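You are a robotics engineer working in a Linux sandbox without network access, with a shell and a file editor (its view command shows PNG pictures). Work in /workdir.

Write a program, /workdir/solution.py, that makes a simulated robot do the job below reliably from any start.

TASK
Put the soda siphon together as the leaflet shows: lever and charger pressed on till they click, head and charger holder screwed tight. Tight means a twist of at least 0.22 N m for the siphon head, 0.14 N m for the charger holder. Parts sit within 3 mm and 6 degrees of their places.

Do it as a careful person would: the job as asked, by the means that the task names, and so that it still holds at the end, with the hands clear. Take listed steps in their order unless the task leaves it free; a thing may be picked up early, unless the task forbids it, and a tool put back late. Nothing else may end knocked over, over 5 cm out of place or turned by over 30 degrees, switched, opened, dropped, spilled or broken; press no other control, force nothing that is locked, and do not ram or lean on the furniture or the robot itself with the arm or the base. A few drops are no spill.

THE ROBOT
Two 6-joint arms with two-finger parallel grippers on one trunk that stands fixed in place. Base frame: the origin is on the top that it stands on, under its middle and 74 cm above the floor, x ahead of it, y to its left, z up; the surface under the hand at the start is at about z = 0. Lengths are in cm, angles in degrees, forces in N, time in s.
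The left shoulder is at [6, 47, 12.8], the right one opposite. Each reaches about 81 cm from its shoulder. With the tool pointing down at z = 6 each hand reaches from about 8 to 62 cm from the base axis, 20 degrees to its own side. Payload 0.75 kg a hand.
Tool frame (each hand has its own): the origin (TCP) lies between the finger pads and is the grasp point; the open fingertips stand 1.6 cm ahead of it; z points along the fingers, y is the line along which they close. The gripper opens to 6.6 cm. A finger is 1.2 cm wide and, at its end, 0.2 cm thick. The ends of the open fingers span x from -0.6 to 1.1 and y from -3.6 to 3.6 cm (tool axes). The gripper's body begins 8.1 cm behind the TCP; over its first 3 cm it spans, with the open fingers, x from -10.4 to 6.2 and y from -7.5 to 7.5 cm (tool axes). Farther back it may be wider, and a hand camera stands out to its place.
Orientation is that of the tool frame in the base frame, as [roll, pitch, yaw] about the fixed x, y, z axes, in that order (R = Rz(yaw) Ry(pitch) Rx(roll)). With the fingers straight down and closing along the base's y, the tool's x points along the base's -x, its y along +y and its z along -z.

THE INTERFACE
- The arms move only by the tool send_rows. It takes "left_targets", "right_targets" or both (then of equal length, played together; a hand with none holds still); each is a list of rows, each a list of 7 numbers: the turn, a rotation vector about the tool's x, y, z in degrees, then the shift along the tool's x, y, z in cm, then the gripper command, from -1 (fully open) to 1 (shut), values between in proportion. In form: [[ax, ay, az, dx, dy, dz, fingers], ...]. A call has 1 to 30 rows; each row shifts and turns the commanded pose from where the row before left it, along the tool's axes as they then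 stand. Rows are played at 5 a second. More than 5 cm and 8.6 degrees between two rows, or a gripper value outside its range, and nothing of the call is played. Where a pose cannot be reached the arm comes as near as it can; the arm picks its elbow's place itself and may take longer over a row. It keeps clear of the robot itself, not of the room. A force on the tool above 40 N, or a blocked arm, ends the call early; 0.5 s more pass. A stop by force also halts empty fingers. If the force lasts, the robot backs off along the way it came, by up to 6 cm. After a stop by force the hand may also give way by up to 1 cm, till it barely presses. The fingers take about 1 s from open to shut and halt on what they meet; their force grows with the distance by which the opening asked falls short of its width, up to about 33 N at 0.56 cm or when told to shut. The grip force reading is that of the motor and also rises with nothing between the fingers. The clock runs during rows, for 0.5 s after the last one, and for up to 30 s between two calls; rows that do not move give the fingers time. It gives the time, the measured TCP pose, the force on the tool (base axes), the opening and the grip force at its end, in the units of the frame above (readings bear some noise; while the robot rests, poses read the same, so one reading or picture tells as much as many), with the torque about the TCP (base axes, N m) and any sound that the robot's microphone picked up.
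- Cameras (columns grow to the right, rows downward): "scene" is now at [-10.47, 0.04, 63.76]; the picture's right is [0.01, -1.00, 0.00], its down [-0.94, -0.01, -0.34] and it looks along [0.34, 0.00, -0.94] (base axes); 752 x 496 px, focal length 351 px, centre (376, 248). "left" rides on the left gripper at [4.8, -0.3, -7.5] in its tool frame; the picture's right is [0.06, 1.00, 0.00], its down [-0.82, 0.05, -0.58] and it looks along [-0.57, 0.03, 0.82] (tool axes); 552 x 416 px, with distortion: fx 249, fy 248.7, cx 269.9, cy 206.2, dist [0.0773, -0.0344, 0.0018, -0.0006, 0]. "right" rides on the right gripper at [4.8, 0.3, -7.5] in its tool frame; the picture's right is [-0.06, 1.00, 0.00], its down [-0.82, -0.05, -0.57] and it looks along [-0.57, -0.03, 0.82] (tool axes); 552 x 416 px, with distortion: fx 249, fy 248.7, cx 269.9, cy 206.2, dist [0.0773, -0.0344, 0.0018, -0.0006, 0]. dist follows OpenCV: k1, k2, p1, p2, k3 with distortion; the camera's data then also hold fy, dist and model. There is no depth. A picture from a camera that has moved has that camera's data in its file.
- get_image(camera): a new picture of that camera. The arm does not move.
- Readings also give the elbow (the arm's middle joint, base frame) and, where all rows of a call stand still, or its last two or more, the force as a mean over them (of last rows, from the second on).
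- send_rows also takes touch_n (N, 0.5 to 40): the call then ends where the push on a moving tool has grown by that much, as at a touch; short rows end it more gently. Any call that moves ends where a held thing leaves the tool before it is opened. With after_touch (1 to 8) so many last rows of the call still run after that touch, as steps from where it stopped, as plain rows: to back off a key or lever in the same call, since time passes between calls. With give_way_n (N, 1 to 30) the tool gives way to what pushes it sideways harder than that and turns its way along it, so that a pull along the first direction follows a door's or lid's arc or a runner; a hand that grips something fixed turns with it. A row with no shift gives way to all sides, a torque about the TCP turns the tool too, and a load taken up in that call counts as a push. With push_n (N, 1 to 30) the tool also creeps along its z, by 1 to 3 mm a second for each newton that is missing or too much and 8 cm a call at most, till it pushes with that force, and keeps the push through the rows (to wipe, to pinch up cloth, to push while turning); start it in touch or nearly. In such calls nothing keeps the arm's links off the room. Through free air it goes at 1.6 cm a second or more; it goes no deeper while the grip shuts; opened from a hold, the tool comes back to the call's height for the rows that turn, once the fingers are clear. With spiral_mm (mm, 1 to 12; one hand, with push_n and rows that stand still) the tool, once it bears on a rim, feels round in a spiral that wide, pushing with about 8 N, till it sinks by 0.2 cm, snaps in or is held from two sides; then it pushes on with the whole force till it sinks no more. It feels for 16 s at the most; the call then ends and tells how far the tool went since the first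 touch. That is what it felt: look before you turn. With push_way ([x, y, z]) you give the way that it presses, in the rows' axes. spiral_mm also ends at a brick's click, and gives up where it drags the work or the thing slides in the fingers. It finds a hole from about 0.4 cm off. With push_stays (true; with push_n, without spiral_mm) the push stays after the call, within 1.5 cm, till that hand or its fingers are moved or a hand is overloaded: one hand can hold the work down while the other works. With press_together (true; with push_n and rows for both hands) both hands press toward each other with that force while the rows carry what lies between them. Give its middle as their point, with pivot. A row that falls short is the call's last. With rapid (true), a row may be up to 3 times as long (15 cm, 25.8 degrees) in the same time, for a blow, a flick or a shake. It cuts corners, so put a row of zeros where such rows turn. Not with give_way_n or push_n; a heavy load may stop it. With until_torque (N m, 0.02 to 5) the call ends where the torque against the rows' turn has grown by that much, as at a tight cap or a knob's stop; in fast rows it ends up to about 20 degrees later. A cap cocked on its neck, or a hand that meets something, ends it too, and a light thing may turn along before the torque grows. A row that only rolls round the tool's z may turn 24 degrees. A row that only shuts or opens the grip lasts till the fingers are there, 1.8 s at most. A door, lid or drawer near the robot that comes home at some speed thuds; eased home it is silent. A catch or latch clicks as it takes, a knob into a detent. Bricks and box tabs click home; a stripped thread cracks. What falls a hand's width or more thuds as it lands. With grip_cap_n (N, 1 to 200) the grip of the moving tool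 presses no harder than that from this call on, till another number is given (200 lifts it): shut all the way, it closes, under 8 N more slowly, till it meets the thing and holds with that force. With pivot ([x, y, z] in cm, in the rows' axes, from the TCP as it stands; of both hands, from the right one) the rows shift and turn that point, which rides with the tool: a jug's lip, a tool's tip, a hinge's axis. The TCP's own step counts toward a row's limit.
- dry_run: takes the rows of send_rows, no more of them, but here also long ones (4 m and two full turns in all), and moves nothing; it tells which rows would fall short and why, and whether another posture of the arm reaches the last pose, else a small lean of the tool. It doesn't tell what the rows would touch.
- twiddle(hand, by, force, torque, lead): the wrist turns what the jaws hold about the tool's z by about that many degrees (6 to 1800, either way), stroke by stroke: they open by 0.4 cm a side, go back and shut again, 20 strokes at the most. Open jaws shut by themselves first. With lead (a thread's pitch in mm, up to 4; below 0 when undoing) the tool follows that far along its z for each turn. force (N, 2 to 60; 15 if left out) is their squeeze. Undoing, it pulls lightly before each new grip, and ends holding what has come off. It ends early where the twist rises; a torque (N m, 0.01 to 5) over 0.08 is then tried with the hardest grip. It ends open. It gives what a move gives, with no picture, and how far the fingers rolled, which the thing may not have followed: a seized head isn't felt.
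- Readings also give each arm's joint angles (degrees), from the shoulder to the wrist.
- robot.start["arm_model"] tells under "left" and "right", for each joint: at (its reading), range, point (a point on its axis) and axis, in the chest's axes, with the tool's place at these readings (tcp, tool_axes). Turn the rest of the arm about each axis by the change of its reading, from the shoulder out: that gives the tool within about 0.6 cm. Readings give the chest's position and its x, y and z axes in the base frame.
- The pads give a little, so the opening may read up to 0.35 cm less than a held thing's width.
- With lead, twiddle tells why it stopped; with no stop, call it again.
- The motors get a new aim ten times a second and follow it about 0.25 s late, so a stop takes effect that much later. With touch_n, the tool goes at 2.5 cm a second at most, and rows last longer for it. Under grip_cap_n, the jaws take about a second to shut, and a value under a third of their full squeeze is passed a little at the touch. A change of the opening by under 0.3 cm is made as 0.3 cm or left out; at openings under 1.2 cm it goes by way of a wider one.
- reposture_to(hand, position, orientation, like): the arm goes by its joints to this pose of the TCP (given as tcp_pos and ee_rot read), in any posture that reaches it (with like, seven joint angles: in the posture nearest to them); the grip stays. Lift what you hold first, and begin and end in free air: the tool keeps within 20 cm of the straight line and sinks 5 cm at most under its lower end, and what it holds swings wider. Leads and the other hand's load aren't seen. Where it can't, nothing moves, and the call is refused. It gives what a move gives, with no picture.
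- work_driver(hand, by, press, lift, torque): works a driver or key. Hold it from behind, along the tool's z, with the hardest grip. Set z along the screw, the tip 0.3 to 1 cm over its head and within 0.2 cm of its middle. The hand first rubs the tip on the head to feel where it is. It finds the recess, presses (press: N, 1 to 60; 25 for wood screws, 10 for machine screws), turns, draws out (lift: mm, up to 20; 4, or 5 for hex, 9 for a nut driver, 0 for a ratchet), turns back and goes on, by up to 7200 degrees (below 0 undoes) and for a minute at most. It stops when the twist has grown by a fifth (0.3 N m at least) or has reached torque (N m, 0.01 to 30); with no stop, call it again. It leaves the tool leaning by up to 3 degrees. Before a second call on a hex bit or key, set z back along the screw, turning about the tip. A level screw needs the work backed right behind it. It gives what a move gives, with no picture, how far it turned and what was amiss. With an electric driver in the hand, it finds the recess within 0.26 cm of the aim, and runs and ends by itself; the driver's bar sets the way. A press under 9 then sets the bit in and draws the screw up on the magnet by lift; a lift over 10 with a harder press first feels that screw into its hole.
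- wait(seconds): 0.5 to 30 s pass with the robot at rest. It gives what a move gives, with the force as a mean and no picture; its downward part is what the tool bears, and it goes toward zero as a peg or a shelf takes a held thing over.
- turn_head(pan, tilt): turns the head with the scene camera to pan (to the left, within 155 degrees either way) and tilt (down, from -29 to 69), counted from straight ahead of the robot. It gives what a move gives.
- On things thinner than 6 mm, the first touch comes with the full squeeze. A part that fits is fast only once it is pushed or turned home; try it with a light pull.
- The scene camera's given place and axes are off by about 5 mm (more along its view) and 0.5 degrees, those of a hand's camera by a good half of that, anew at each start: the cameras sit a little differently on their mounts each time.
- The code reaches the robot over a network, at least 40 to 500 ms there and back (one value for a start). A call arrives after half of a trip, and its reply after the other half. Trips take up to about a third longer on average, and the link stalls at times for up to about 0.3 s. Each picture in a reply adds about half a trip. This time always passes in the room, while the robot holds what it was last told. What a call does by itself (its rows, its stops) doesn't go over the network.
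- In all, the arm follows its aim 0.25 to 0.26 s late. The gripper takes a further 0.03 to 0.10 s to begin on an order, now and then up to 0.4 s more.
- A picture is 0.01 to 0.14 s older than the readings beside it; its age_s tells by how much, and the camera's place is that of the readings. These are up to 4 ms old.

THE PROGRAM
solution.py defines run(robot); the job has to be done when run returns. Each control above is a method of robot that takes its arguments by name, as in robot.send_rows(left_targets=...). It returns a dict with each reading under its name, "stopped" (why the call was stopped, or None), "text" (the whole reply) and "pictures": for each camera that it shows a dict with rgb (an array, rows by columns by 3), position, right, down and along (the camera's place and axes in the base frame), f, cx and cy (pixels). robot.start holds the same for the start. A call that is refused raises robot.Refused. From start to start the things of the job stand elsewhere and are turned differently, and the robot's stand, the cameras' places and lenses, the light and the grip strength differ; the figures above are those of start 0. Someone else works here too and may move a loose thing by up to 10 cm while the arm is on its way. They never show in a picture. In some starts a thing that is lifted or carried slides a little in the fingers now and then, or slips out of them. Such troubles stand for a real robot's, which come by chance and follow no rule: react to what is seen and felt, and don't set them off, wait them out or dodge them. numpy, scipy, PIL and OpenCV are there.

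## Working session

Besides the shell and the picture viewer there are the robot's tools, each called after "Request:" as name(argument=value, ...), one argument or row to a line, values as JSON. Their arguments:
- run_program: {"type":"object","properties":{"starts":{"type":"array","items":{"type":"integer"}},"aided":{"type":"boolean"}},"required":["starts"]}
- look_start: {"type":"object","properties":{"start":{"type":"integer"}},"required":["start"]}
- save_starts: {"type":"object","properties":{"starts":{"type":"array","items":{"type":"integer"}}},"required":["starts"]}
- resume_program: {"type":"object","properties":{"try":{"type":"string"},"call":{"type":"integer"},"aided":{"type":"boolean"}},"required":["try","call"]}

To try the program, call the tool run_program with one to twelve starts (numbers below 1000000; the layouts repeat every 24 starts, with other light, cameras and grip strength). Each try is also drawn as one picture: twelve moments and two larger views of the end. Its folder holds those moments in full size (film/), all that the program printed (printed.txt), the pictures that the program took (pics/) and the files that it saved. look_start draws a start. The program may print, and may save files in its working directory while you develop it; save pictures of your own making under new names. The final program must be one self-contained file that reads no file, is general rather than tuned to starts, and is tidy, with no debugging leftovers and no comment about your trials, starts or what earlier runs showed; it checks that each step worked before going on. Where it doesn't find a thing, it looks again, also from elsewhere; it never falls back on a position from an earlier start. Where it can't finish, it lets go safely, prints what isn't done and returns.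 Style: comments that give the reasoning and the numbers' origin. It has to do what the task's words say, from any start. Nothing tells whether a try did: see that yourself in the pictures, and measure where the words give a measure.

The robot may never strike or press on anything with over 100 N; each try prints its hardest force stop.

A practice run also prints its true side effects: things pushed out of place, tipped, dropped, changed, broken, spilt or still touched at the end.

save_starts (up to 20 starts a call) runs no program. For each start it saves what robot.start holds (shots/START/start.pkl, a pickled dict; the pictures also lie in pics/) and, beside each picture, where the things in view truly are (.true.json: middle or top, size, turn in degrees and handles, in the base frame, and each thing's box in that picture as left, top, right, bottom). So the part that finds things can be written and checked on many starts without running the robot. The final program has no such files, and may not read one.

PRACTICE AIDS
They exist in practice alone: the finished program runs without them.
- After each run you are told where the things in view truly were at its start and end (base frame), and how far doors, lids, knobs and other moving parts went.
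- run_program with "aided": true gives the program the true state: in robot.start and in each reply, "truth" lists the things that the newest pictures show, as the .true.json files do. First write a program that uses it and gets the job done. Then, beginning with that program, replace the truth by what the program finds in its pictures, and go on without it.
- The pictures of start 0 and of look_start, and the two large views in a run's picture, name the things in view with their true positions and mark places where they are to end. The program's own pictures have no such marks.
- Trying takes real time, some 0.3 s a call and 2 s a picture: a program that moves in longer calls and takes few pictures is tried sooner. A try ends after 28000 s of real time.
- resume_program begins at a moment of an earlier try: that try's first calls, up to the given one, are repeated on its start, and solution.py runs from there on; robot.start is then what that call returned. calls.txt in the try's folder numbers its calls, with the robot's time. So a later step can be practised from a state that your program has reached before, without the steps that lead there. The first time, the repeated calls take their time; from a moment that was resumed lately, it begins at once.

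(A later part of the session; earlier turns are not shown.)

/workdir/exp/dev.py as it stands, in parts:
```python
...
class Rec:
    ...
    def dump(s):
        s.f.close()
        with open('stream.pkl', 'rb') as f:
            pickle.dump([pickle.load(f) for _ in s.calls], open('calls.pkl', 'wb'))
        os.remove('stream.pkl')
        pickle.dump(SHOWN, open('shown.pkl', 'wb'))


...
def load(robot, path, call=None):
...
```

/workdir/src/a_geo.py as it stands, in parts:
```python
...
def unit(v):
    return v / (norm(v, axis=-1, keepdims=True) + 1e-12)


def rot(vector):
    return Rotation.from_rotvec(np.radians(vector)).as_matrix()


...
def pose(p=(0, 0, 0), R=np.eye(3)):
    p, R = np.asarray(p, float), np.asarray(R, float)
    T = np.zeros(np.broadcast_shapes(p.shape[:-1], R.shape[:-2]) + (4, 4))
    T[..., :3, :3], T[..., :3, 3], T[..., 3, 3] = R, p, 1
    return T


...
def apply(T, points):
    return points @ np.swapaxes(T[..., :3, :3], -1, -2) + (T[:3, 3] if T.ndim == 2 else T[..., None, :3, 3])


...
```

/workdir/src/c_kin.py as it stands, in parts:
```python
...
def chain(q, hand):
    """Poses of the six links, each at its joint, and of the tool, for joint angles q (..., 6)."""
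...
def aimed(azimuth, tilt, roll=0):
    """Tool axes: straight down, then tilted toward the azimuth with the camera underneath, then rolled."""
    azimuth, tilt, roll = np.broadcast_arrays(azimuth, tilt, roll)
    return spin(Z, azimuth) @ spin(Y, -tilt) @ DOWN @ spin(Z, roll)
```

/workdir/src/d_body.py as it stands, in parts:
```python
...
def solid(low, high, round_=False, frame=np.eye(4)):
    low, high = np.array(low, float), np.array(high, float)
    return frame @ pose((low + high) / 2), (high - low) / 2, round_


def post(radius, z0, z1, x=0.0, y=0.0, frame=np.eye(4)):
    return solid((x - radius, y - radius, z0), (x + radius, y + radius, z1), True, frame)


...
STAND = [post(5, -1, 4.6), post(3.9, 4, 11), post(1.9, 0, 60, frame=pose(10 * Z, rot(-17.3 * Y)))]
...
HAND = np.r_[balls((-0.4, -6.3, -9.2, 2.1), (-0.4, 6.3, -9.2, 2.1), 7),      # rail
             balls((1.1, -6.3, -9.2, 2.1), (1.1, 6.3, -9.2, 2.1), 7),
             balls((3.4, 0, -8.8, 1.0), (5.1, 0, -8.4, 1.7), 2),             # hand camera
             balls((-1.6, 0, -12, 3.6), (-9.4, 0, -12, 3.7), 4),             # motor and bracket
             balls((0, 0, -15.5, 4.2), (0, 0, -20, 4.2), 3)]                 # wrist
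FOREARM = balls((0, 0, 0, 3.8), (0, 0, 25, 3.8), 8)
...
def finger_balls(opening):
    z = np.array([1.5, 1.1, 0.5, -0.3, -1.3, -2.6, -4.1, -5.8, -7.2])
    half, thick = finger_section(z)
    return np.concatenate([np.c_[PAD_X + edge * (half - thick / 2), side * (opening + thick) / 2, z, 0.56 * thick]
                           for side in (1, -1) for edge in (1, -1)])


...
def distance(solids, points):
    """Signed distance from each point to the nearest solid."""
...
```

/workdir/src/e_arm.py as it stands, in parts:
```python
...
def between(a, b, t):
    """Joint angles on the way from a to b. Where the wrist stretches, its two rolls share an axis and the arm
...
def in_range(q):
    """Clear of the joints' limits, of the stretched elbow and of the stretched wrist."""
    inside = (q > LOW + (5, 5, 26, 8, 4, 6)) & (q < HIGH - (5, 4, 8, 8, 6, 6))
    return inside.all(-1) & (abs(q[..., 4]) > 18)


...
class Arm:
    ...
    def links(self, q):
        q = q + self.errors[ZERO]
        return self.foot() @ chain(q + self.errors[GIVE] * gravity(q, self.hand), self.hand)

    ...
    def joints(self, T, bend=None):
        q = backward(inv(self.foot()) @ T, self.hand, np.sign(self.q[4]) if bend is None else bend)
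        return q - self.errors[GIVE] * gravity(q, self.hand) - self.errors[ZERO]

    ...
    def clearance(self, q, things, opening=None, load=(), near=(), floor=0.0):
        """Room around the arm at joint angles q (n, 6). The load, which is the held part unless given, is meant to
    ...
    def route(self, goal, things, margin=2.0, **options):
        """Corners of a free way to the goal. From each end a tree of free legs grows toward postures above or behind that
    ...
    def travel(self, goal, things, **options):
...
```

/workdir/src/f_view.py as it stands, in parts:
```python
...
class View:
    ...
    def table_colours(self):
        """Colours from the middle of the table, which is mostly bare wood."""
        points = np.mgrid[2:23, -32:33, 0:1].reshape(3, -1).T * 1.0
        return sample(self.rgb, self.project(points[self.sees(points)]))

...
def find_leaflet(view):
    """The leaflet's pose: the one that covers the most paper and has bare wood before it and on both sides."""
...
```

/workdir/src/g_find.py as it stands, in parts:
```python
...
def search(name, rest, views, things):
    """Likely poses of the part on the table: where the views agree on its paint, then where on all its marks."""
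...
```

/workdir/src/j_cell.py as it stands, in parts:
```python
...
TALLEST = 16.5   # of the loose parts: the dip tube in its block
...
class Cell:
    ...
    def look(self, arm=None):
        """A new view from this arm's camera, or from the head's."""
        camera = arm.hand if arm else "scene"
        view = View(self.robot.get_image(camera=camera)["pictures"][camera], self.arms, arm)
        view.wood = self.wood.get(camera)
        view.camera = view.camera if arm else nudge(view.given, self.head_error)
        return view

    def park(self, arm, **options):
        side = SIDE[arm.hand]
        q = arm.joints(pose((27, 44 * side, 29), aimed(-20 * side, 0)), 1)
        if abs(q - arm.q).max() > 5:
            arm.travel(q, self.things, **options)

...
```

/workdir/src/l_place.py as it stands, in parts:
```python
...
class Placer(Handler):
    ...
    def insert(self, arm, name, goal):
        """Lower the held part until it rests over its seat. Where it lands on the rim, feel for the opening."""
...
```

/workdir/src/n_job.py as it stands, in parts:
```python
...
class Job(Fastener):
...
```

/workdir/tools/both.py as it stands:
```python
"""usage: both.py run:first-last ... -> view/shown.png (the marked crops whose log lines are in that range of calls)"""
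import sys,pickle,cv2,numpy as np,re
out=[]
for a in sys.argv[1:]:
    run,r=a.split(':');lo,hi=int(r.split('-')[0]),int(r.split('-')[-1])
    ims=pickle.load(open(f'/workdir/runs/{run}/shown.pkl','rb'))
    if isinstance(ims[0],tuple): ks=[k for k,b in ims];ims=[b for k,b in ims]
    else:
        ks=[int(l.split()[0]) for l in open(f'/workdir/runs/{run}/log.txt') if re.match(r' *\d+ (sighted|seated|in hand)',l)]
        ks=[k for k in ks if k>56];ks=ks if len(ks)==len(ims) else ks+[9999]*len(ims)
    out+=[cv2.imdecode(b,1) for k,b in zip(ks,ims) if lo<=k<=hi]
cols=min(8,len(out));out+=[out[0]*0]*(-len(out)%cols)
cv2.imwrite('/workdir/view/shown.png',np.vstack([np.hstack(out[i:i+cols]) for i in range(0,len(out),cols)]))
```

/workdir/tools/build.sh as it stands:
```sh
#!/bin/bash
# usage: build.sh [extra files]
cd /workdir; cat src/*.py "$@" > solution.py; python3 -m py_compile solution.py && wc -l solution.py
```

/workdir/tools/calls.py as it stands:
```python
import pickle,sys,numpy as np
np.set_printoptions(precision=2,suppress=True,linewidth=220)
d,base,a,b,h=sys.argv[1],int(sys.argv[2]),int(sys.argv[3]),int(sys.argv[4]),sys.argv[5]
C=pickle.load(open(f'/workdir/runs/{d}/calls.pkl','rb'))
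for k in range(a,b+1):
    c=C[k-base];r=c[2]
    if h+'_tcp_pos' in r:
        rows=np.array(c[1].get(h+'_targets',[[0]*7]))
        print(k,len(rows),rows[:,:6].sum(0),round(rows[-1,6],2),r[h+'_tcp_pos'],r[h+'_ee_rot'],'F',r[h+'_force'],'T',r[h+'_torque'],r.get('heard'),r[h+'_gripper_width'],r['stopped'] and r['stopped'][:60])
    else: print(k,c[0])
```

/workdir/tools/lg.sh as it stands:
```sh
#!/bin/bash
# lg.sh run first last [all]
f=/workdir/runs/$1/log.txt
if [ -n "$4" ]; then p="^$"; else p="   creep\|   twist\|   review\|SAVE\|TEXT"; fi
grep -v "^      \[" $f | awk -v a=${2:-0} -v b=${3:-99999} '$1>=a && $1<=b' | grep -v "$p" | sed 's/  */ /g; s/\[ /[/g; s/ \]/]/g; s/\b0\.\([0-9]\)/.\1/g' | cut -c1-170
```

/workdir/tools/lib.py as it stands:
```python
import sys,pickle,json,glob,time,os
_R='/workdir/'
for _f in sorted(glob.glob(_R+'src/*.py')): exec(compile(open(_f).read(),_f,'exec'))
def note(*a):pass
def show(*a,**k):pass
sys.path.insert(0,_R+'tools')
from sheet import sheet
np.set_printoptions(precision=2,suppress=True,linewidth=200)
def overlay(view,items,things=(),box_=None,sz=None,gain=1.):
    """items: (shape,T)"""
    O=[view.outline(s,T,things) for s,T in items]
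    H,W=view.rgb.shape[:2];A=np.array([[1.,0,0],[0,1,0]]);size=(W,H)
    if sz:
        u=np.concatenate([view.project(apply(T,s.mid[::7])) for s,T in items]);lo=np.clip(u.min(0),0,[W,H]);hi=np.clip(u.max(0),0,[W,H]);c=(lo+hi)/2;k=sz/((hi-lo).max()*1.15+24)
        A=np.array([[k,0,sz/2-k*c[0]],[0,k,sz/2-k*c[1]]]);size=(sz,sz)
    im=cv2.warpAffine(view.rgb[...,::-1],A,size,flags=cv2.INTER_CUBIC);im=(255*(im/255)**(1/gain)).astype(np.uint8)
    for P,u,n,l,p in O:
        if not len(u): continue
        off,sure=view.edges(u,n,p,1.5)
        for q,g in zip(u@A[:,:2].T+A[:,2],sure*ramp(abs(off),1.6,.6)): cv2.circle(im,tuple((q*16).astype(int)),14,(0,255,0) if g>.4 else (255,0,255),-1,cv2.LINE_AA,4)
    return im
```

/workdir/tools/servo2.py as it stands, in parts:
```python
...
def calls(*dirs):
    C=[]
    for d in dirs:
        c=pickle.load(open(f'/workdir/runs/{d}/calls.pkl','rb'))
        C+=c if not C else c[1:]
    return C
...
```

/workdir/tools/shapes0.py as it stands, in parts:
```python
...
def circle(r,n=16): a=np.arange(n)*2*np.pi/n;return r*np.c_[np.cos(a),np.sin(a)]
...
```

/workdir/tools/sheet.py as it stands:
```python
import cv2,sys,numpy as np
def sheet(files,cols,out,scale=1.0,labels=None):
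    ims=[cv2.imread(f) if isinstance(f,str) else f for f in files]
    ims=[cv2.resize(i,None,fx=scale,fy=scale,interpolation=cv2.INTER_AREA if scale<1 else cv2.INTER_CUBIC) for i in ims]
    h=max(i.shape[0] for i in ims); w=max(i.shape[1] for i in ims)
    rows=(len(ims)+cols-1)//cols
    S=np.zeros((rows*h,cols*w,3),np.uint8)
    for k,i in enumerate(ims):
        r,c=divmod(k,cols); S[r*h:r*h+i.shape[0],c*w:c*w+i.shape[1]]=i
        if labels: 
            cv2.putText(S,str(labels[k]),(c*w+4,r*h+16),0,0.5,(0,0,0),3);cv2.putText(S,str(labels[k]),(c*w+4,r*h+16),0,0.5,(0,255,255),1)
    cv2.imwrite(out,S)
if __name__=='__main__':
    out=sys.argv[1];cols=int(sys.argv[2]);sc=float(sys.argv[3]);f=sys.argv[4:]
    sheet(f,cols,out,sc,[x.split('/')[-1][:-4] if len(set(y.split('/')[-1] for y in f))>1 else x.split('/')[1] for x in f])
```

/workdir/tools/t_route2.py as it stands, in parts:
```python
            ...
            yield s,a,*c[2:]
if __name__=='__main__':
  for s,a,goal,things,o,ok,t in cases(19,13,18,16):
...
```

View /workdir/view/p.png

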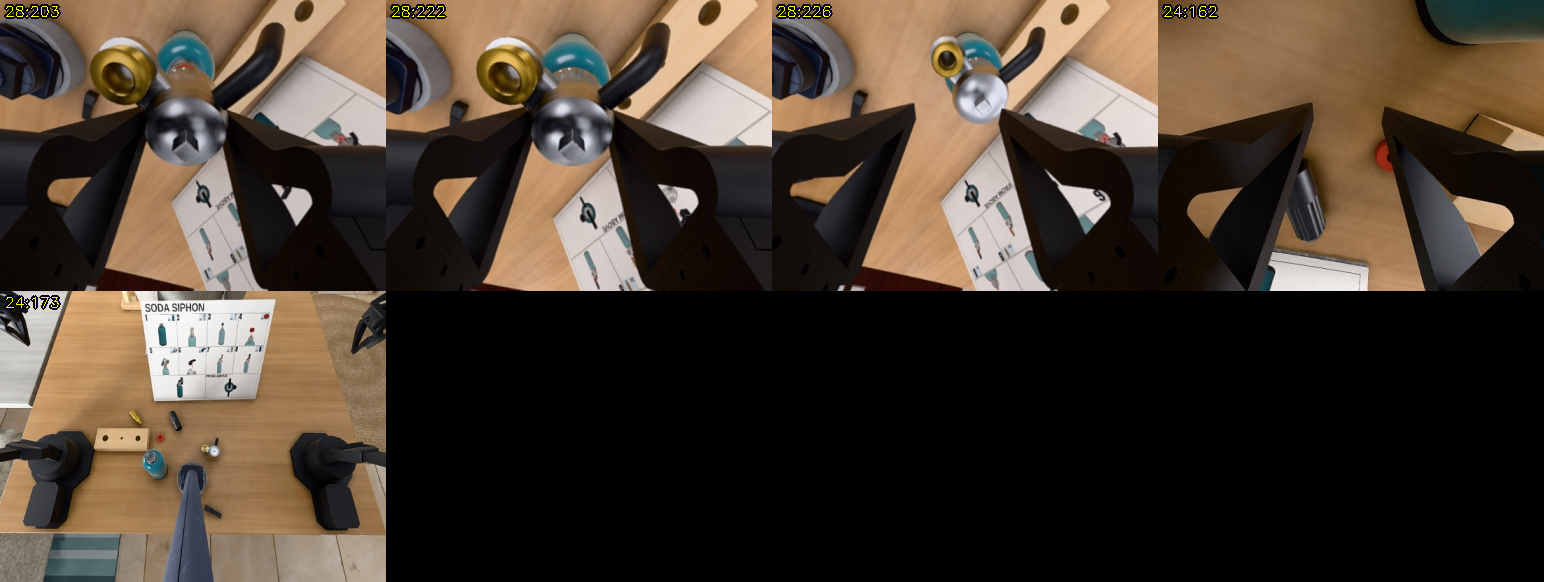

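```bash
cd /workdir; export OMP_NUM_THREADS=1 OPENBLAS_NUM_THREADS=1; for s in 25 26 27 28 29 31 32 33; do echo "== $s"; tools/lg.sh 037_start$s 56 | grep "lowered\|SETB" | awk '{ if ($2=="SETBACK") {printf "\n  %s\n", $0} else { match($0,/\] [-0-9.]+ \[/); printf "%s:%s%s ", $1, substr($3,1,1), substr($0,RSTART+2,RLENGTH-4) } }' | cut -c1-400; echo; done
```

```text
== 25
80:n3.77 85:n.60 118:d13.58 126:d13.59 135:d13.57 143:d13.60 151:d13.60 159:d13.61 169:d12.84 173:d.16 207:g.08 244:h1.15 256:h.70 442:l.22 505:c1.01 562:h5.57 568:h.77 

== 26
105:n4.09 113:n3.56 120:n1.40 
  120 SETBACK the neck tube sticks on its way down
159:d13.05 163:d.06 196:g.24 232:h.74 383:l.83 390:l.83 394:l.83 399:l.85 405:l.73 411:l.82 417:l.83 
  417 SETBACK the lever does not go in
434:l.93 438:l.92 444:l.94 450:l.94 455:l.93 462:l.94 467:l.91 
  467 SETBACK the lever does not go in
510:l.22 577:c.94 
  637 SETBACK the fingers met something on their way round the holder

  669 SETBACK the fingers met something on their way round the holder
742:h5.45 757:h.58 
  761 SETBACK the holder is not seen on its seat

  818 SETBACK the holder is nowhere to be seen

  873 SETBACK the holder is nowhere to be seen

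  885 SETBACK the holder is not where it was

  943 SETBACK the holder is nowhere to be seen

== 27
100:n3.72 105:n.63 136:d13.11 140:d.21 
  158 SETBACK the fingers missed the gasket
207:g.53 
  208 SETBACK the right arm cannot reach along that line
251:g.18 292:h.68 476:l.12 579:c1.13 652:h5.59 657:h.72 

== 28
106:n3.63 111:n.70 142:d13.09 147:d.18 182:g.20 221:h.58 
  226 SETBACK the head is not seen on its seat

  288 SETBACK the head is nowhere to be seen

  349 SETBACK the head is nowhere to be seen

  410 SETBACK the head is nowhere to be seen

  471 SETBACK the head is nowhere to be seen

  532 SETBACK the head is nowhere to be seen

  593 SETBACK the head is nowhere to be seen

== 29
80:n3.84 84:n.56 117:d13.65 126:d13.68 135:d13.65 144:d13.66 153:d13.64 162:d13.66 171:d13.63 
  171 SETBACK the dip tube does not go in
190:d13.72 199:d13.73 206:d13.72 214:d13.71 223:d13.68 231:d13.74 238:d12.99 245:d.22 277:g.25 336:h1.12 351:h.63 501:l1.21 505:l1.17 509:l1.26 513:l1.21 516:l1.27 522:l.69 526:l1.29 
  526 SETBACK the lever does not go in
543:l1.23 550:l1.15 556:l1.22 560:l1.22 565:l1.22 572:l1.02 578:l1.23 
  578 SETBACK the lever does not go in
616:l.22 671:c.86 728:h5.57 733:h.64 

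== 31
102:n3.87 107:n.62 139:d12.96 144:d.11 177:g.20 220:h.75 380:l.86 386:l.88 392:l.14 447:c1.13 508:h5.46 514:h.85 

== 32
103:n4.29 111:n4.19 119:n3.75 124:n1.03 155:d13.04 160:d.15 193:g.23 229:h.78 372:l.88 377:l.90 383:l.80 388:l.90 395:l.21 448:c.90 510:h5.60 514:h.77 

== 33
104:n3.91 107:n.67 141:d13.72 149:d13.71 155:d13.73 161:d13.72 171:d13.72 178:d13.71 183:d13.75 
  183 SETBACK the dip tube does not go in
202:d13.06 207:d.13 245:g.47 
  246 SETBACK the right arm cannot reach along that line
264:g1.59 271:g1.60 278:g.24 310:h2.18 322:h.73 472:l1.05 477:l1.05 482:l.97 486:l1.04 492:l1.01 496:l1.02 505:l.19 558:c.88 648:h5.54 653:h.64 
```

```bash
cd /workdir; export OMP_NUM_THREADS=1 OPENBLAS_NUM_THREADS=1; for a in "25 95 112" "29 95 111" "33 118 135" "31 118 135"; do set -- $a; tools/lg.sh 037_start$1 $2 $3 | grep "take\|in hand\|sighted neck\|vant" | cut -c1-120; done; python3 tools/calls.py 037_start25 0 97 110 left | grep get_; cat > tools/zoom.py <<'E'
"""usage: zoom.py cols size run:call:x:y:half ... -> view/p.png"""
import sys,pickle,cv2
sys.path.insert(0,'/workdir/tools')
from sheet import sheet
ims,labs,CC=[],[],{}
for a in sys.argv[3:]:
    d,k,x,y,h=a.split(':');k,x,y,h=map(int,(k,x,y,h))
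    if d not in CC: CC[d]=pickle.load(open(f'/workdir/runs/{d}/calls.pkl','rb'))
    im=list(CC[d][k][2]['pictures'].values())[0]['rgb'][...,::-1].copy()
    ims.append(cv2.resize(cv2.getRectSubPix(im,(2*h,2*h),(x,y)),(int(sys.argv[2]),)*2,interpolation=cv2.INTER_CUBIC));labs.append(f'{d[-2:]}:{k}')
sheet(ims,int(sys.argv[1]),'/workdir/view/p.png',1,labs)
E
python3 tools/both.py 037_start25:100-112 037_start29:100-111 037_start33:124-135 037_start31:122-135
```

```text
105 in hand dip tube .71 .65 [.19 -0. -.31 -.09 1.37 .01]
105 vantages [[-2.5, 2.5, .0], [.0, -2.5, -2.5]] [119.97 135.7]
107 in hand dip tube .60 .62 [.76 .01 -.28 -.04 3.16 .02]
109 in hand dip tube .73 .71 [-.12 0. .05 -.03 -.5 .02]
110 sighted neck tube .78 [.01 .02 .06 -0. 0. 0.]
103 in hand dip tube .91 .91 [.64 -.24 -.46 .6 3.41 -.21]
103 vantages [[-2.5, 2.5, -2.5], [-2.5, -2.5, -2.5]] [130.34 128.35]
105 in hand dip tube .80 .80 [.25 0. -.12 -.01 1.06 .04]
107 in hand dip tube .69 .68 [.02 .02 -.01 -.06 .11 .05]
108 sighted neck tube .67 [-.04 .1 -.05 -0. -0. 0.]
129 in hand dip tube .42 .53 [-.43 .34 -1.21 -.7 -5.28 -1.09]
129 vantages [[7.5, 5.0, -5.0], [7.5, -2.5, -5.0]] [46.03 40.14]
131 in hand dip tube .72 .72 [-.02 -0. -.03 .01 -.17 -.03]
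133 in hand dip tube .73 .72 [-.05 -.02 -.06 .04 -.35 .05]
134 sighted neck tube .87 [.03 .02 -.03 0. -0. -0.]
127 in hand dip tube .72 .70 [-.11 .14 .09 -.46 -.45 .05]
127 vantages [[.0, 2.5, -2.5], [.0, -2.5, .0]] [116.35 117.46]
129 in hand dip tube .77 .75 [.01 -.04 -0. .16 .05 .01]
131 in hand dip tube .76 .72 [.01 .01 .05 -.06 .1 .02]
132 sighted neck tube .87 [-.09 .06 .09 -0. -0. 0.]
105 get_image
107 get_image
109 get_image
```

View /workdir/view/shown.png

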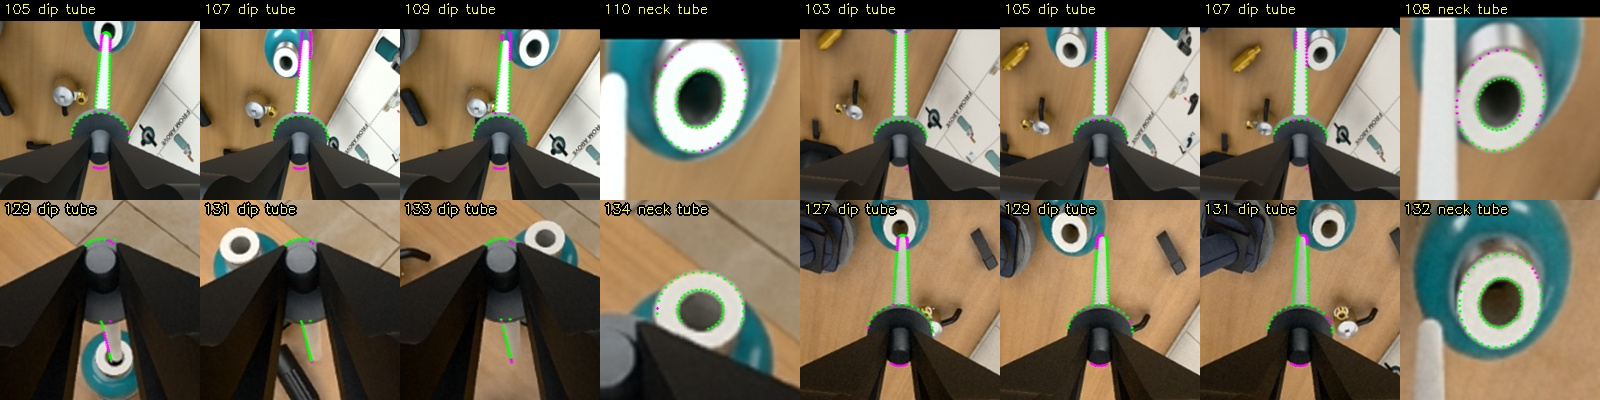

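```bash
cd /workdir; export OMP_NUM_THREADS=1 OPENBLAS_NUM_THREADS=1; for a in "26 355 512" "29 470 618" "32 345 397" "33 445 507" "31 355 393"; do set -- $a; echo == $1; tools/lg.sh 037_start$1 $2 $3 | grep "take\|in hand\|sighted head\|vant\|lowered\|grip" | sed 's/ lever//' | cut -c1-100 | awk '/lowered/{n++; if (n>2 && $0 !~ /\] \.[12]/) next} /take/{n=0} {print}'; done; python3 tools/both.py 037_start26:370-380,  2>/dev/null; python3 tools/both.py 037_start26:368-380 037_start29:486-498 037_start32:357-369 037_start33:457-469
```

```text
== 26
359 take 2.50 left [76.02 40.85 59.12 -8.37 68.6 26.1] [-.26 -0. -.97] (0, 0, .8)
371 grip 1.50 32.70
374 in hand .33 .28 [.04 -.06 .11 .43 -.81 .67]
374 vantages [[.0, 2.5, .0], [.0, -2.5, .0]] [392.93 389.27]
376 in hand .37 .38 [-.02 -.03 -0. .18 .14 -.14]
378 in hand .32 .33 [0. -.02 -.05 .18 .48 -.18]
379 sighted head .73 [-.01 .04 -.01 -0. -0. -3.38]
383 lowered [0. 0. 0.] .83 [.04 -.04 .83 -.1 .1 .52]
390 lowered [-.14 -.06 0.] .83 [-.18 .01 .83 -1.14 -.19 -.09]
425 in hand .27 .30 [-.04 .02 -.06 -.07 .96 -.08]
425 vantages [[.0, 2.5, .0], [.0, -2.5, .0]] [387.83 388.13]
427 in hand .32 .33 [-.01 .01 -.06 -.14 .58 -.26]
429 in hand .33 .33 [.03 -.01 -.03 .02 0. -.16]
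430 sighted head .76 [-.01 -.02 -.02 -0. -0. -.13]
471 in hand .65 .64 [.02 0. -.04 -.2 .32 -.13]
483 take 2.19 left [65.2 33.72 70.37 -1.48 77.93 94.46] [0. 0. -1.] (0, 0, .8)
491 grip 1.50 33.10
494 in hand .77 .79 [-.07 -.08 .06 -.27 .11 -.29]
494 vantages [[2.5, 5.0, .0], [2.5, -2.5, .0]] [285.22 313.01]
496 in hand .79 .79 [-0. -.01 .02 .03 .54 .09]
498 in hand .76 .77 [-0. -0. -0. .07 -.25 .09]
499 sighted head .76 [.02 -.02 .01 0. 0. .32]
510 lowered [0. 0. 0.] .22 [-.01 -0. .22 -.83 -.05 .04]
511 in hand .74 .74 [.01 0. .01 -.01 .27 0.]
== 29
479 take 2.18 right [96.53 -25.88 147.33 -4.08 65.36 .62] [.13 0. -.99] (0, 0, .8)
489 grip 1.52 32.50
492 in hand .38 .28 [.07 -.03 -.1 -.13 -1.23 .26]
492 vantages [[.0, 2.5, .0], [.0, -2.5, .0]] [388.51 347.25]
494 in hand .36 .48 [-.32 .04 -.17 .32 -18.2 -.76]
496 in hand .38 .35 [-.01 0. -.01 -.15 -.48 .23]
497 sighted head .73 [-.04 -.01 -.05 0. 0. -.26]
501 lowered [0. 0. 0.] 1.21 [.01 -.03 1.21 .26 -.25 -.14]
505 lowered [-.14 .06 0.] 1.17 [-.08 .08 1.17 -.03 -.32 -.09]
532 in hand .42 .39 [-.1 .03 .13 .13 -.74 .02]
532 vantages [[2.5, 2.5, -2.5], [2.5, -2.5, .0]] [370.57 331.39]
534 in hand .42 .31 [-.01 .05 .05 .1 .69 -.2]
536 in hand .39 .36 [-.01 -.01 .01 -.23 -.08 .42]
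537 sighted head .73 [.03 0. -.04 -0. 0. .33]
582 in hand .39 .48 [.32 -0. .14 -.06 1.02 -.38]
593 take 2.66 right [73.76 -11.24 134.49 -4.46 55.94 130.58] [0. 0. -1.] (0, 0, .8)
602 grip 1.52 32.60
605 in hand .65 .68 [-.07 -.01 .01 .05 -2.2 -.31]
605 vantages [[2.5, 5.0, -2.5], [2.5, -2.5, .0]] [269.82 336.75]
607 in hand .71 .71 [-.05 -.01 .04 .11 -.8 .06]
609 in hand .71 .71 [-0. -0. .01 .09 .08 .02]
610 sighted head .79 [0. -.01 .07 0. 0. .37]
616 lowered [0. 0. 0.] .22 [-.02 -0. .22 -.18 .02 -.26]
617 in hand .60 .53 [.01 -0. -.02 .07 -.07 .03]
== 32
345 take 3.64 left [60.75 31.35 76.73 16.12 70.11 103.09] [.26 0. -.97] (0, 0, .8)
356 grip 1.51 32.90
360 in hand .82 .85 [.03 -.07 -0. -.13 1.2 -.55]
360 vantages [[2.5, 5.0, -2.5], [.0, -5.0, .0]] [243.23 166.05]
362 in hand .80 .81 [0. -0. .01 .02 .3 .03]
364 in hand .87 .87 [0. -0. -.01 -.01 .02 .02]
365 sighted head .55 [.02 .03 -.03 0. -0. -2.54]
372 lowered [0. 0. 0.] .88 [.01 .01 .88 -1.01 -.23 .1]
377 lowered [.06 -.14 0.] .90 [.05 -.1 .9 -.69 .03 .01]
395 lowered [-.12 -.05 0.] .21 [-.13 -.02 .21 .33 .2 -.33]
396 in hand .88 .91 [-.01 -0. .01 -.04 -.09 .07]
== 33
447 take 2.84 left [117.31 -27.49 147.82 .94 53.2 -23.11] [-.13 0. -.99] (0, 0, .8)
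457 grip 1.52 31.80
460 in hand .63 .65 [.09 -.08 -.01 -.27 1.08 -.25]
460 vantages [[2.5, 5.0, -2.5], [2.5, -2.5, .0]] [299.16 343.28]
462 in hand .28 .34 [.02 -.01 -.02 -.08 .45 -.02]
464 in hand .54 .55 [.02 -.02 -.01 -.12 .38 .2]
465 sighted head .66 [-.17 -.15 .07 0. -0. -.17]
472 lowered [0. 0. 0.] 1.05 [.01 .01 1.05 -1.29 -.38 -.24]
477 lowered [-.05 -.14 0.] 1.05 [-.09 -.17 1.05 -.68 -.29 .03]
505 lowered [.1 .28 0.] .19 [.06 .24 .19 -.92 -.2 .3]
506 in hand .64 .68 [-.05 .01 .02 .06 -.04 -.05]
== 31
357 take 4.39 left [61.51 39.2 61.86 8.59 93.04 -153.75] [-.26 -0. -.97] (0, 0, .8)
368 grip 1.51 32.70
371 in hand .56 .55 [.24 .01 -.03 -.14 .04 -.25]
371 vantages [[.0, 2.5, .0], [2.5, -2.5, .0]] [410.88 321.07]
373 in hand .57 .58 [.04 -0. -.09 -.05 .41 -.01]
375 in hand .47 .48 [.02 -0. -.04 .05 .08 0.]
376 sighted head .84 [.12 -.06 -0. -0. -0. -3.33]
380 lowered [0. 0. 0.] .86 [.02 -0. .86 .07 .27 -.16]
386 lowered [-.08 .12 0.] .88 [-.13 .14 .88 -.96 .07 -.34]
392 lowered [.08 -.12 0.] .14 [.11 -.13 .14 .23 -.03 .22]
393 in hand .48 .44 [.01 0. -.01 -.03 .23 -.15]
```

View /workdir/view/shown.png

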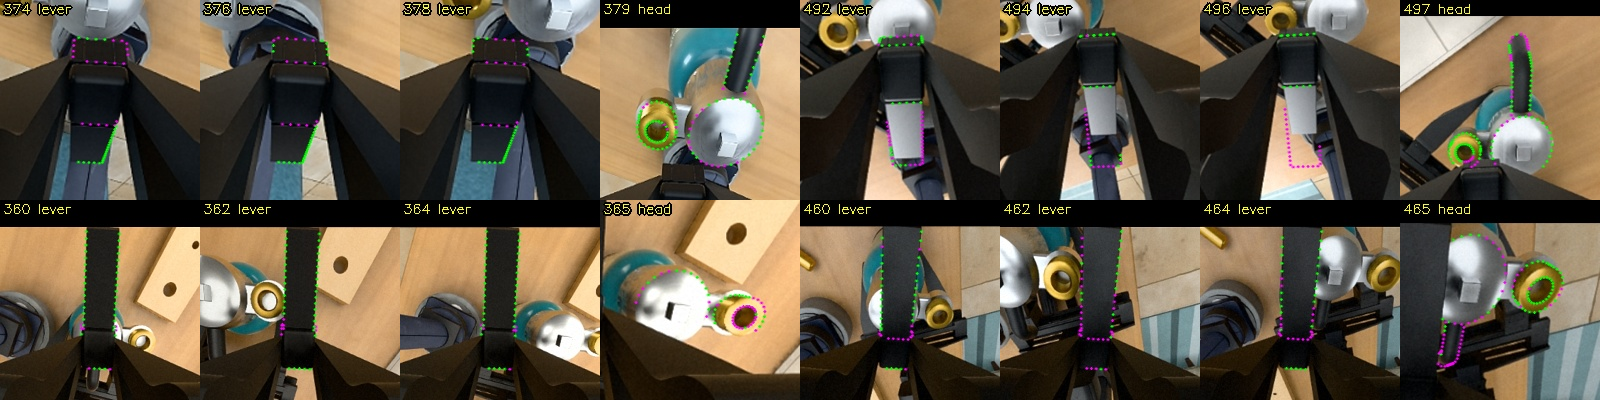

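```bash
cd /workdir; export OMP_NUM_THREADS=1 OPENBLAS_NUM_THREADS=1; cat > exp/k1.py <<'E'


def main(robot):
    job = Job(robot); left, right = job.arms
    scene = job.look(); scene.wood = np.median(scene.table_colours(), 0)
    job.things["leaflet"] = find_leaflet(scene)[0]
    job.park(right, floor=TALLEST); job.park(left, floor=TALLEST)
    arm = left; rng = np.random.default_rng(int(abs(robot.start["left_tcp_pos"][0] * 1000)))
    out = []
    def stand(q, opening):
        L = arm.links(q); b = np.r_[finger_balls(opening), HAND]
        return np.minimum((distance(STAND, apply(L[:, 6], b[:, :3])) - b[:, 3]).min(1), (distance(STAND, apply(L[:, 2], FOREARM[:, :3])) - FOREARM[:, 3]).min(1))
    for opening, mode in ((3.5, 0), (6.6, 1)):
        arm.opening = opening
        arm.travel(arm.joints(pose((14, 22, 32), aimed(-60, 0)), 1), job.things, floor=TALLEST)
        n = 0
        while n < 330:
            centre = [(6, 47, 0), (0, 0, 0)][rng.integers(2)]
            p = centre + rot(rng.uniform(0, 360) * Z) @ X * rng.uniform(4, 22) + rng.uniform(2, 24) ** 1.5 / 5 * Z
            if p[1] > 47: continue
            T = pose(p, aimed(rng.uniform(0, 360), rng.uniform(-60, 60) if mode == 0 else rng.uniform(-90, 90)))
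            way = T[:3, 2] if rng.random() < .5 else unit((centre - p) * (1, 1, 0) + rng.normal(size=3) * 3)
            line = pose(np.linspace(-7, 1, 21)[:, None] * way) @ T
            q = arm.joints(line, 1)
            if not in_range(q).all() or abs(np.diff(q, axis=0)).max() > 10: continue
            room = stand(q, opening)
            if room[0] < 3.5 or room[-1] > -0.5 or arm.clearance(q[:1], {})[0] < 2: continue
            try:
                saved = arm.random; corners = arm.route(q[0], {}, margin=3.4)
            except Setback:
                continue
            if len(corners) > 3: continue
            path = np.concatenate([between(a, b, np.linspace(0, 1, 9 // (len(corners) - 1) + 1)[1:]) for a, b in zip(corners, corners[1:])] + [q[1:]])
            rows = arm.rows(path, longest=(170, 100))
            if len(rows) != len(path): continue
            try:
                r = robot._r.dry_run(left_targets=rows)
            except robot.Refused as e:
                continue
            out.append((opening, path, r["text"])); n += 1
    pickle.dump(out, open("dry.pkl", "wb"))
E
tools/build.sh exp/dev.py exp/k1.py; tools/lg.sh 037_start27 207 222; tools/lg.sh 037_start33 245 250; python3 tools/calls.py 037_start33 0 245 250 right | cut -c1-150;  python3 -c "
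import pickle
for s,k in((33,245),(27,207)): print(pickle.load(open(f'runs/037_start{s}/calls.pkl','rb'))[k][2]['right_joint angles'])"
```

```text
2191 solution.py
207 lowered gasket [0. 0. 0.] .53 [.08 .08 .53 1.35 -.4 -.05]
208 in hand gasket .26 .62 [-.09 -.01 -.44 .21 -27.64 -0.]
208 SETBACK the right arm cannot reach along that line
212 in hand gasket .77 .85 [-.01 -0. -.01 .01 -1.49 0.]
220 sighted gasket .91 [.04 .03 .2 -0. 0. -0.]
222 STEP place gasket 470.90
222 take gasket 2.12 left [78.51 29.53 76.7 11.73 76.13 76.87] [.13 0. -.99] (0, 0, .45)
245 lowered gasket [0. 0. 0.] .47 [.01 -.01 .47 1.73 -.38 .19]
246 in hand gasket .35 .72 [.04 .01 -.62 .03 -26.95 .01]
246 SETBACK the right arm cannot reach along that line
245 3 [0.   0.   0.   0.05 0.   0.24] 1.0 [15.4, 6.53, 18.44] [179.3, 14.3, -103.9] F [-0.1, -0.2, 0.3] T [0.4, -0.18, 0.04] None 2.7 None
246 get_image
247 4 [ 0.  0.  0.  0. -0.  0.] 1.0 [15.39, 6.49, 18.45] [179.4, 14.2, -103.9] F [0.5, 0.4, 0.8] T [0.36, -0.14, 0.03] None 2.7 None
248 6 [ 0.07  0.24 -0.3  -0.95  0.07 -2.52] 1.0 [15.4, 6.54, 21.41] [179.4, 14.0, -103.9] F [-5.2, -22.7, -10.1] T [0.39, -0.13, -0.02] None 2.7 None
249 30 [  7.44  13.84  54.26  34.63 -43.09 -12.65] 1.0 [26.54, -43.65, 29.05] [178.4, 0.6, -158.8] F [8.1, 0.4, 4.7] T [0.16, -0.38, 0.0] None 2.7 Non
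250 1 [ 0. -0.  0.  0. -0.  0.] 1.0 [26.53, -43.65, 29.03] [178.4, 0.5, -158.8] F [7.8, 0.1, 4.8] T [0.11, -0.36, -0.02] None 2.7 None
[80.2, 28.3, 0.0, 59.0, -0.4, 78.5, 4.0]
[71.6, 26.8, 0.0, 65.4, -0.4, 58.6, -8.9]
```

Request:
run_program(
  starts=[24,25],
  aided=true,
)

```text
start 24: the program ran to its end; ended at 293 s after 665 calls; force stops 0; side effects: none; picture: runs/038_start24/film.png
truly, at the start (base frame, cm): soda siphon bottle middle [13.5, -25.1, 7.7], turned -128.0 degrees; neck tube middle [-3.1, 17.4, 2.4], turned 15.0 degrees; dip tube middle [13.0, 26.0, 8.2], turned -90.0 degrees; gasket middle [11.2, 7.7, 0.4], turned 19.0 degrees; siphon head middle [10.7, -7.2, 2.8], turned 72.0 degrees; siphon lever middle [-9.0, -7.1, 0.9], turned 155.0 degrees; soda charger middle [21.5, 22.4, 0.9], turned -135.0 degrees; charger holder middle [20.2, 6.7, 1.4], turned -153.0 degrees; leaflet middle [38.7, -4.9, 13.3], turned -88.0 degrees; leaflet middle [60.1, 1.0, 13.3], turned 90.0 degrees; drying block middle [13.0, 26.0, 1.5], turned -90.0 degrees
truly, at the end (base frame, cm): soda siphon bottle middle [13.5, -25.1, 7.7], turned -128.0 degrees; neck tube middle [-3.1, 17.4, 2.4], turned 15.0 degrees; dip tube middle [13.0, 26.0, 8.2], turned -90.0 degrees; gasket middle [11.2, 7.7, 0.4], turned 19.0 degrees; siphon head middle [10.7, -7.2, 2.8], turned 72.0 degrees; siphon lever middle [-9.0, -7.1, 0.9], turned 155.0 degrees; soda charger middle [21.5, 22.4, 0.9], turned -135.0 degrees; charger holder middle [20.2, 6.7, 1.4], turned -153.0 degrees; drying block middle [13.0, 26.0, 1.5], turned -90.0 degrees; leaflet middle [38.7, -4.9, 13.3], turned -88.0 degrees

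start 25: the program ran to its end; ended at 329 s after 665 calls; force stops 0; side effects: none; picture: runs/038_start25/film.png
truly, at the start (base frame, cm): soda siphon bottle middle [20.0, 7.6, 7.7], turned 100.0 degrees; neck tube middle [0.9, 10.4, 2.4], turned 170.0 degrees; dip tube middle [20.8, 33.2, 8.2], turned -115.0 degrees; gasket middle [2.4, 24.6, 0.4], turned -137.0 degrees; siphon head middle [17.6, -8.5, 2.8], turned 12.0 degrees; siphon lever middle [12.0, -24.3, 0.9], turned -79.0 degrees; soda charger middle [22.1, 20.0, 0.9], turned -176.0 degrees; charger holder middle [3.8, -13.0, 1.4], turned -66.0 degrees; drying block middle [20.8, 33.2, 1.5], turned -115.0 degrees
truly, at the end (base frame, cm): soda siphon bottle middle [20.0, 7.6, 7.7], turned 100.0 degrees; neck tube middle [0.9, 10.4, 2.4], turned 170.0 degrees; dip tube middle [20.8, 33.2, 8.2], turned -115.0 degrees; gasket middle [2.4, 24.6, 0.4], turned -137.0 degrees; siphon head middle [17.6, -8.5, 2.8], turned 12.0 degrees; siphon lever middle [12.0, -24.3, 0.9], turned -79.0 degrees; soda charger middle [22.1, 20.0, 0.9], turned -176.0 degrees; charger holder middle [3.8, -13.0, 1.4], turned -66.0 degrees; drying block middle [20.8, 33.2, 1.5], turned -115.0 degrees; leaflet middle [42.6, 0.0, 13.3], turned -92.0 degrees
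```

```bash
cd /workdir; export OMP_NUM_THREADS=1 OPENBLAS_NUM_THREADS=1; cat > tools/t_dry.py <<'E'
from lib import *
import collections
D=[d for s in(24,25) for d in pickle.load(open(f'/workdir/runs/038_start{s}/dry.pkl','rb'))]
def parse(t):
    m=re.search(r'fall short: row (\d+)',t);return int(m.group(1))-1 if m else None
if __name__=='__main__':
    print(collections.Counter(re.sub(r'[\d., ]*\d','N',t)[:130] for o,p,t in D).most_common(8))
    R=[]
    for o,p,t in D:
        k=parse(t)
        if k is not None and k<=len(p)-20: continue
        m=re.search(r'short by ([\d.]+) cm',t)
        q=p[-1 if k is None else k];L=chain(q,'left');f=finger_balls(o)
        parts={'fing':(6,f),'rail':(6,HAND[:14]),'cam':(6,HAND[14:16]),'motor':(6,HAND[16:20]),'wrist':(6,HAND[20:]),'fore':(2,FOREARM)}
        d={(n,i):(distance([s],apply(L[l],b[:,:3]))-b[:,3]).min() for n,(l,b) in parts.items() for i,s in enumerate(STAND)}
        w=min(d,key=d.get);R.append((w,d[w],k is None))
    for w in sorted(set(r[0] for r in R)):
        v=np.array([r[1] for r in R if r[0]==w and not r[2]]);print(w,len(v),sum(r[2] for r in R if r[0]==w),np.percentile(v,[0,10,50,90,100]) if len(v) else '')
E
cd tools; python3 t_dry.py
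```

```text
[("left hand would fall short: rowN (rowN: the arm would meet the robot's body; short byN cm andN degrees; no clear posture reaches t", 1045), ('every row is in reach', 269), ("left hand would fall short: rowN (rowN: the arm would meet the robot's body; short byN cm andN degrees; another posture of the arm", 5), ('left hand would fall short: rowN (rowN: jointN at its end (N is at the shoulder); short byN cm andN degrees; no clear posture reac', 1)]
('cam', 1) 4 11 [-2.25 -2.24 -1.97 -1.61 -1.56]
('cam', 2) 14 9 [-1.37 -1.35 -0.69 -0.14  0.04]
('cam', 4) 3 0 [0.68 0.91 1.8  2.86 3.12]
('cam', 5) 15 1 [-2.15 -1.28  0.49  2.33  3.55]
('fing', 0) 62 0 [-1.57 -0.22  0.1   0.35  0.41]
('fing', 1) 114 34 [-1.79 -1.34 -0.89 -0.49  0.09]
('fing', 2) 48 0 [-0.83 -0.55 -0.26  0.15  0.67]
('fing', 3) 38 1 [0.12 1.1  2.55 3.51 3.95]
('fing', 4) 72 0 [-0.52  0.07  3.18  4.11  4.31]
('fing', 5) 173 67 [-2.62 -1.58 -0.63  0.66  2.98]
('fing', 6) 52 1 [0.13 0.86 2.64 3.06 3.37]
('fore', 2) 10 0 [-0.98 -0.86 -0.64  0.21  0.37]
('motor', 0) 2 0 [-2.26 -2.14 -1.63 -1.13 -1.  ]
('motor', 1) 5 11 [-3.72 -3.3  -2.19 -1.7  -1.54]
('motor', 2) 57 33 [-2.48 -2.33 -1.4  -0.96  0.15]
('motor', 3) 1 0 [1.97 1.97 1.97 1.97 1.97]
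('motor', 4) 9 0 [-0.51  1.59  2.41  3.13  3.17]
('motor', 5) 20 19 [-2.89 -2.58 -0.05  3.52  4.11]
('motor', 6) 3 0 [-0.51 -0.46 -0.23  0.51  0.7 ]
('rail', 0) 0 1 
('rail', 1) 29 23 [-2.17 -1.97 -1.43 -0.68 -0.01]
('rail', 2) 146 32 [-1.87 -1.41 -0.9  -0.24  0.19]
('rail', 4) 16 0 [1.12 1.43 2.3  2.85 3.04]
('rail', 5) 107 5 [-1.77 -0.75  0.88  2.65  3.93]
('rail', 6) 1 0 [2.25 2.25 2.25 2.25 2.25]
('wrist', 1) 1 1 [-1.64 -1.64 -1.64 -1.64 -1.64]
('wrist', 2) 23 20 [-2.78 -2.3  -1.15 -0.77 -0.53]
('wrist', 5) 2 0 [2.18 2.19 2.25 2.31 2.33]
```

```bash
cd /workdir/tools; export OMP_NUM_THREADS=1 OPENBLAS_NUM_THREADS=1; cat > t_dry2.py <<'E'
from t_dry import *
FREE,HIT=[],[]
for o,p,t in D:
    k=parse(t)
    if k is not None and (k<=len(p)-20 or 'body' not in t): continue
    if k is None: FREE.append((o,p[-1]))
    else: FREE.append((o,p[k-1]));HIT.append((o,p[k]))
def B(S):
    out=[]
    for o,q in S:
        L=chain(q,'left');b=np.r_[finger_balls(o),HAND];out.append(np.r_[np.c_[apply(L[6],b[:,:3]),b[:,3]],np.c_[apply(L[2],FOREARM[:,:3]),FOREARM[:,3]]])
    return np.array(out)
F,H=B(FREE),B(HIT)
if __name__=='__main__':
    s=14;ims=[]
    fb=F.reshape(-1,4);isf=np.tile(np.arange(F.shape[1])<36,len(F))
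    for z in (1.5,3,5,7,9,11,13,15,17,19):
        im=np.full((26*s,44*s,3),255,np.uint8)
        for b,f in zip(fb,isf):
            r2=b[3]**2-(b[2]-z)**2
            if abs(b[2]-z)<max(b[3],.5): cv2.circle(im,(int((b[0]+18)*s),int((52-b[1])*s)),max(1,int(np.sqrt(max(r2,0))*s)),(200,120,0) if f else (160,220,160),-1)
        for r in (7,10): cv2.circle(im,(24*s,5*s),r*s,(0,0,255),1)
        cv2.putText(im,f'z{z}',(5,20),0,.7,(0,0,0),2);ims.append(cv2.resize(im,None,fx=.6,fy=.6,interpolation=cv2.INTER_AREA))
    cv2.imwrite('/workdir/view/p.png',np.vstack([np.hstack(ims[:5]),np.hstack(ims[5:])]))
E
python3 t_dry2.py
```

```text
(no output)
```

View /workdir/view/p.png

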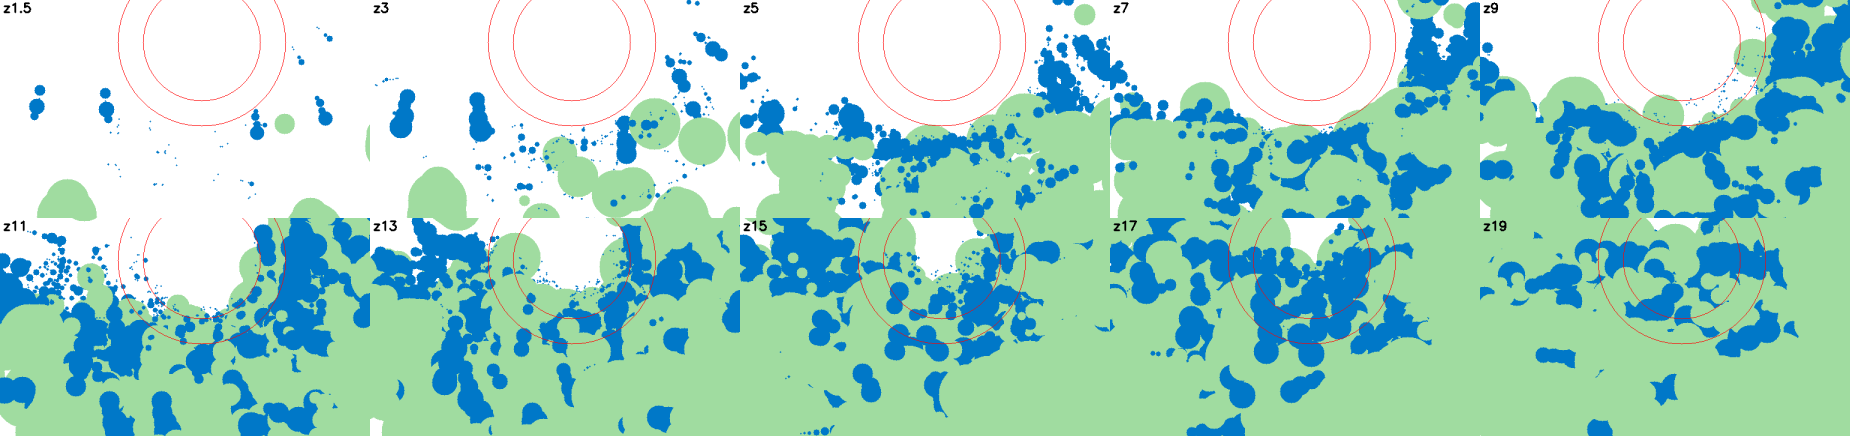

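```bash
cd /workdir/tools; export OMP_NUM_THREADS=1 OPENBLAS_NUM_THREADS=1; cat > t_dry3.py <<'E'
from t_dry2 import *
from scipy.optimize import minimize
def model(x): return [post(x[0],-1,x[1],6,47),post(x[2],8,x[3],6,47),solid((x[4],47-x[5],-1),(0,47+x[5],x[6]))]
def room(S,Bs): return (distance(S,Bs[...,:3])-Bs[...,3]).min(1)
nb=lambda Bs:room(STAND[3:7],Bs)<room(STAND[:3],Bs)+3
f,h=F[nb(F)],H[nb(H)];h=h[room(STAND[:3],h)>1]
def loss(x): S=model(x);return 4*(np.maximum(room(S,h)-.1,0)**1.5).sum()+(np.maximum(-room(S,f),0)**1.5).sum()*.15
x=minimize(loss,[10.3,9,5,15,-16,8,9.5],method='Powell',options={'xtol':.03,'maxfev':900}).x;print(x,loss(x))
S=model(x);r=room(S,h);print(np.percentile(r,[0,10,50,90,97,100]),np.percentile(room(S,f),[0,10,50,90]))
for k in np.argsort(-r)[:8]:
    d=distance(S,h[k,:,:3])-h[k,:,3];print(round(r[k],2),d.argmin(),h[k,d.argmin()])
h=H[~nb(H)];r=room(STAND[:3],h);print('mast',np.percentile(r,[0,10,50,90,97,100]))
for k in np.argsort(-r)[:6]:
    d=distance(STAND[:3],h[k,:,:3])-h[k,:,3];print(round(r[k],2),d.argmin(),h[k,d.argmin()])
print('stalls')
for s,hand,ks in((24,'right',(263,286,311)),(26,'right',(637,669,700)),(30,'left',(65,90,133))):
    C=pickle.load(open(f'/workdir/runs/037_start{s}/calls.pkl','rb'))
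    for k in ks:
        q=np.delete(C[k][2][hand+'_joint angles'],2);b=B([(C[k][2][hand+'_gripper_width'],q)]);b[...,1]*=1 
        print(s,k,q,room(S,b),room(STAND[:3],b))
E
python3 t_dry3.py
```

```text
[ 11.26   8.94   5.46  17.25 -15.43   6.31   9.63] 108.22666891830781
[-3.12 -1.97 -0.64 -0.    0.25  1.23] [-4.01 -2.04 -0.51  0.27]
1.23 27 [ 5.52 44.9  18.61  0.13]
1.12 21 [ 1.34 42.4  18.45  0.5 ]
0.88 21 [11.46 42.89 12.31  0.5 ]
0.72 28 [ 0.16 45.94 18.05  0.21]
0.62 3 [ 4.1  40.7  12.05  0.5 ]
0.58 34 [13.47 48.61 14.01  1.6 ]
0.57 18 [ 6.34 40.85 15.81  0.13]
0.51 24 [ 5.38 39.8  15.84  1.26]
mast [-3.72 -1.64 -0.86  0.07  0.26  0.67]
0.67 34 [-7.28  3.01 23.65  1.6 ]
0.5 34 [-5.7   3.64 22.69  1.6 ]
0.44 5 [-6.48  2.65 24.2   0.96]
0.41 14 [2.82 5.4  5.44 0.96]
0.4 13 [-3.32  5.1   4.74  0.7 ]
0.37 65 [ 2.97  0.19 20.84  3.8 ]
stalls
24 263 [  74.5   44.1   91.   105.9   73.4 -135.9] [19.78] [-0.4]
24 286 [  73.8   43.2   92.3  105.5   73.9 -136.2] [19.77] [-0.27]
24 311 [  73.3   42.9   93.5  105.4   74.8 -137.2] [19.77] [-0.34]
26 637 [  90.9  -14.8  151.9   17.5   48.2 -108.9] [-0.12] [16.89]
26 669 [  82.9  -12.4  151.2   24.6   52.8 -121.8] [-0.24] [16.92]
26 700 [ 99.5 -16.2 152.4   7.9  45.7 -93.8] [-0.05] [17.15]
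30 65 [ 86.8 -42.5 150.2  -3.3  71.3 -39.2] [-0.36] [21.47]
30 90 [ 93.1 -33.8 148.7  -6.9  71.4 -31.5] [-0.39] [18.81]
30 133 [ 78.2 -32.2 152.1   0.9  66.   25.4] [-0.67] [22.66]
```

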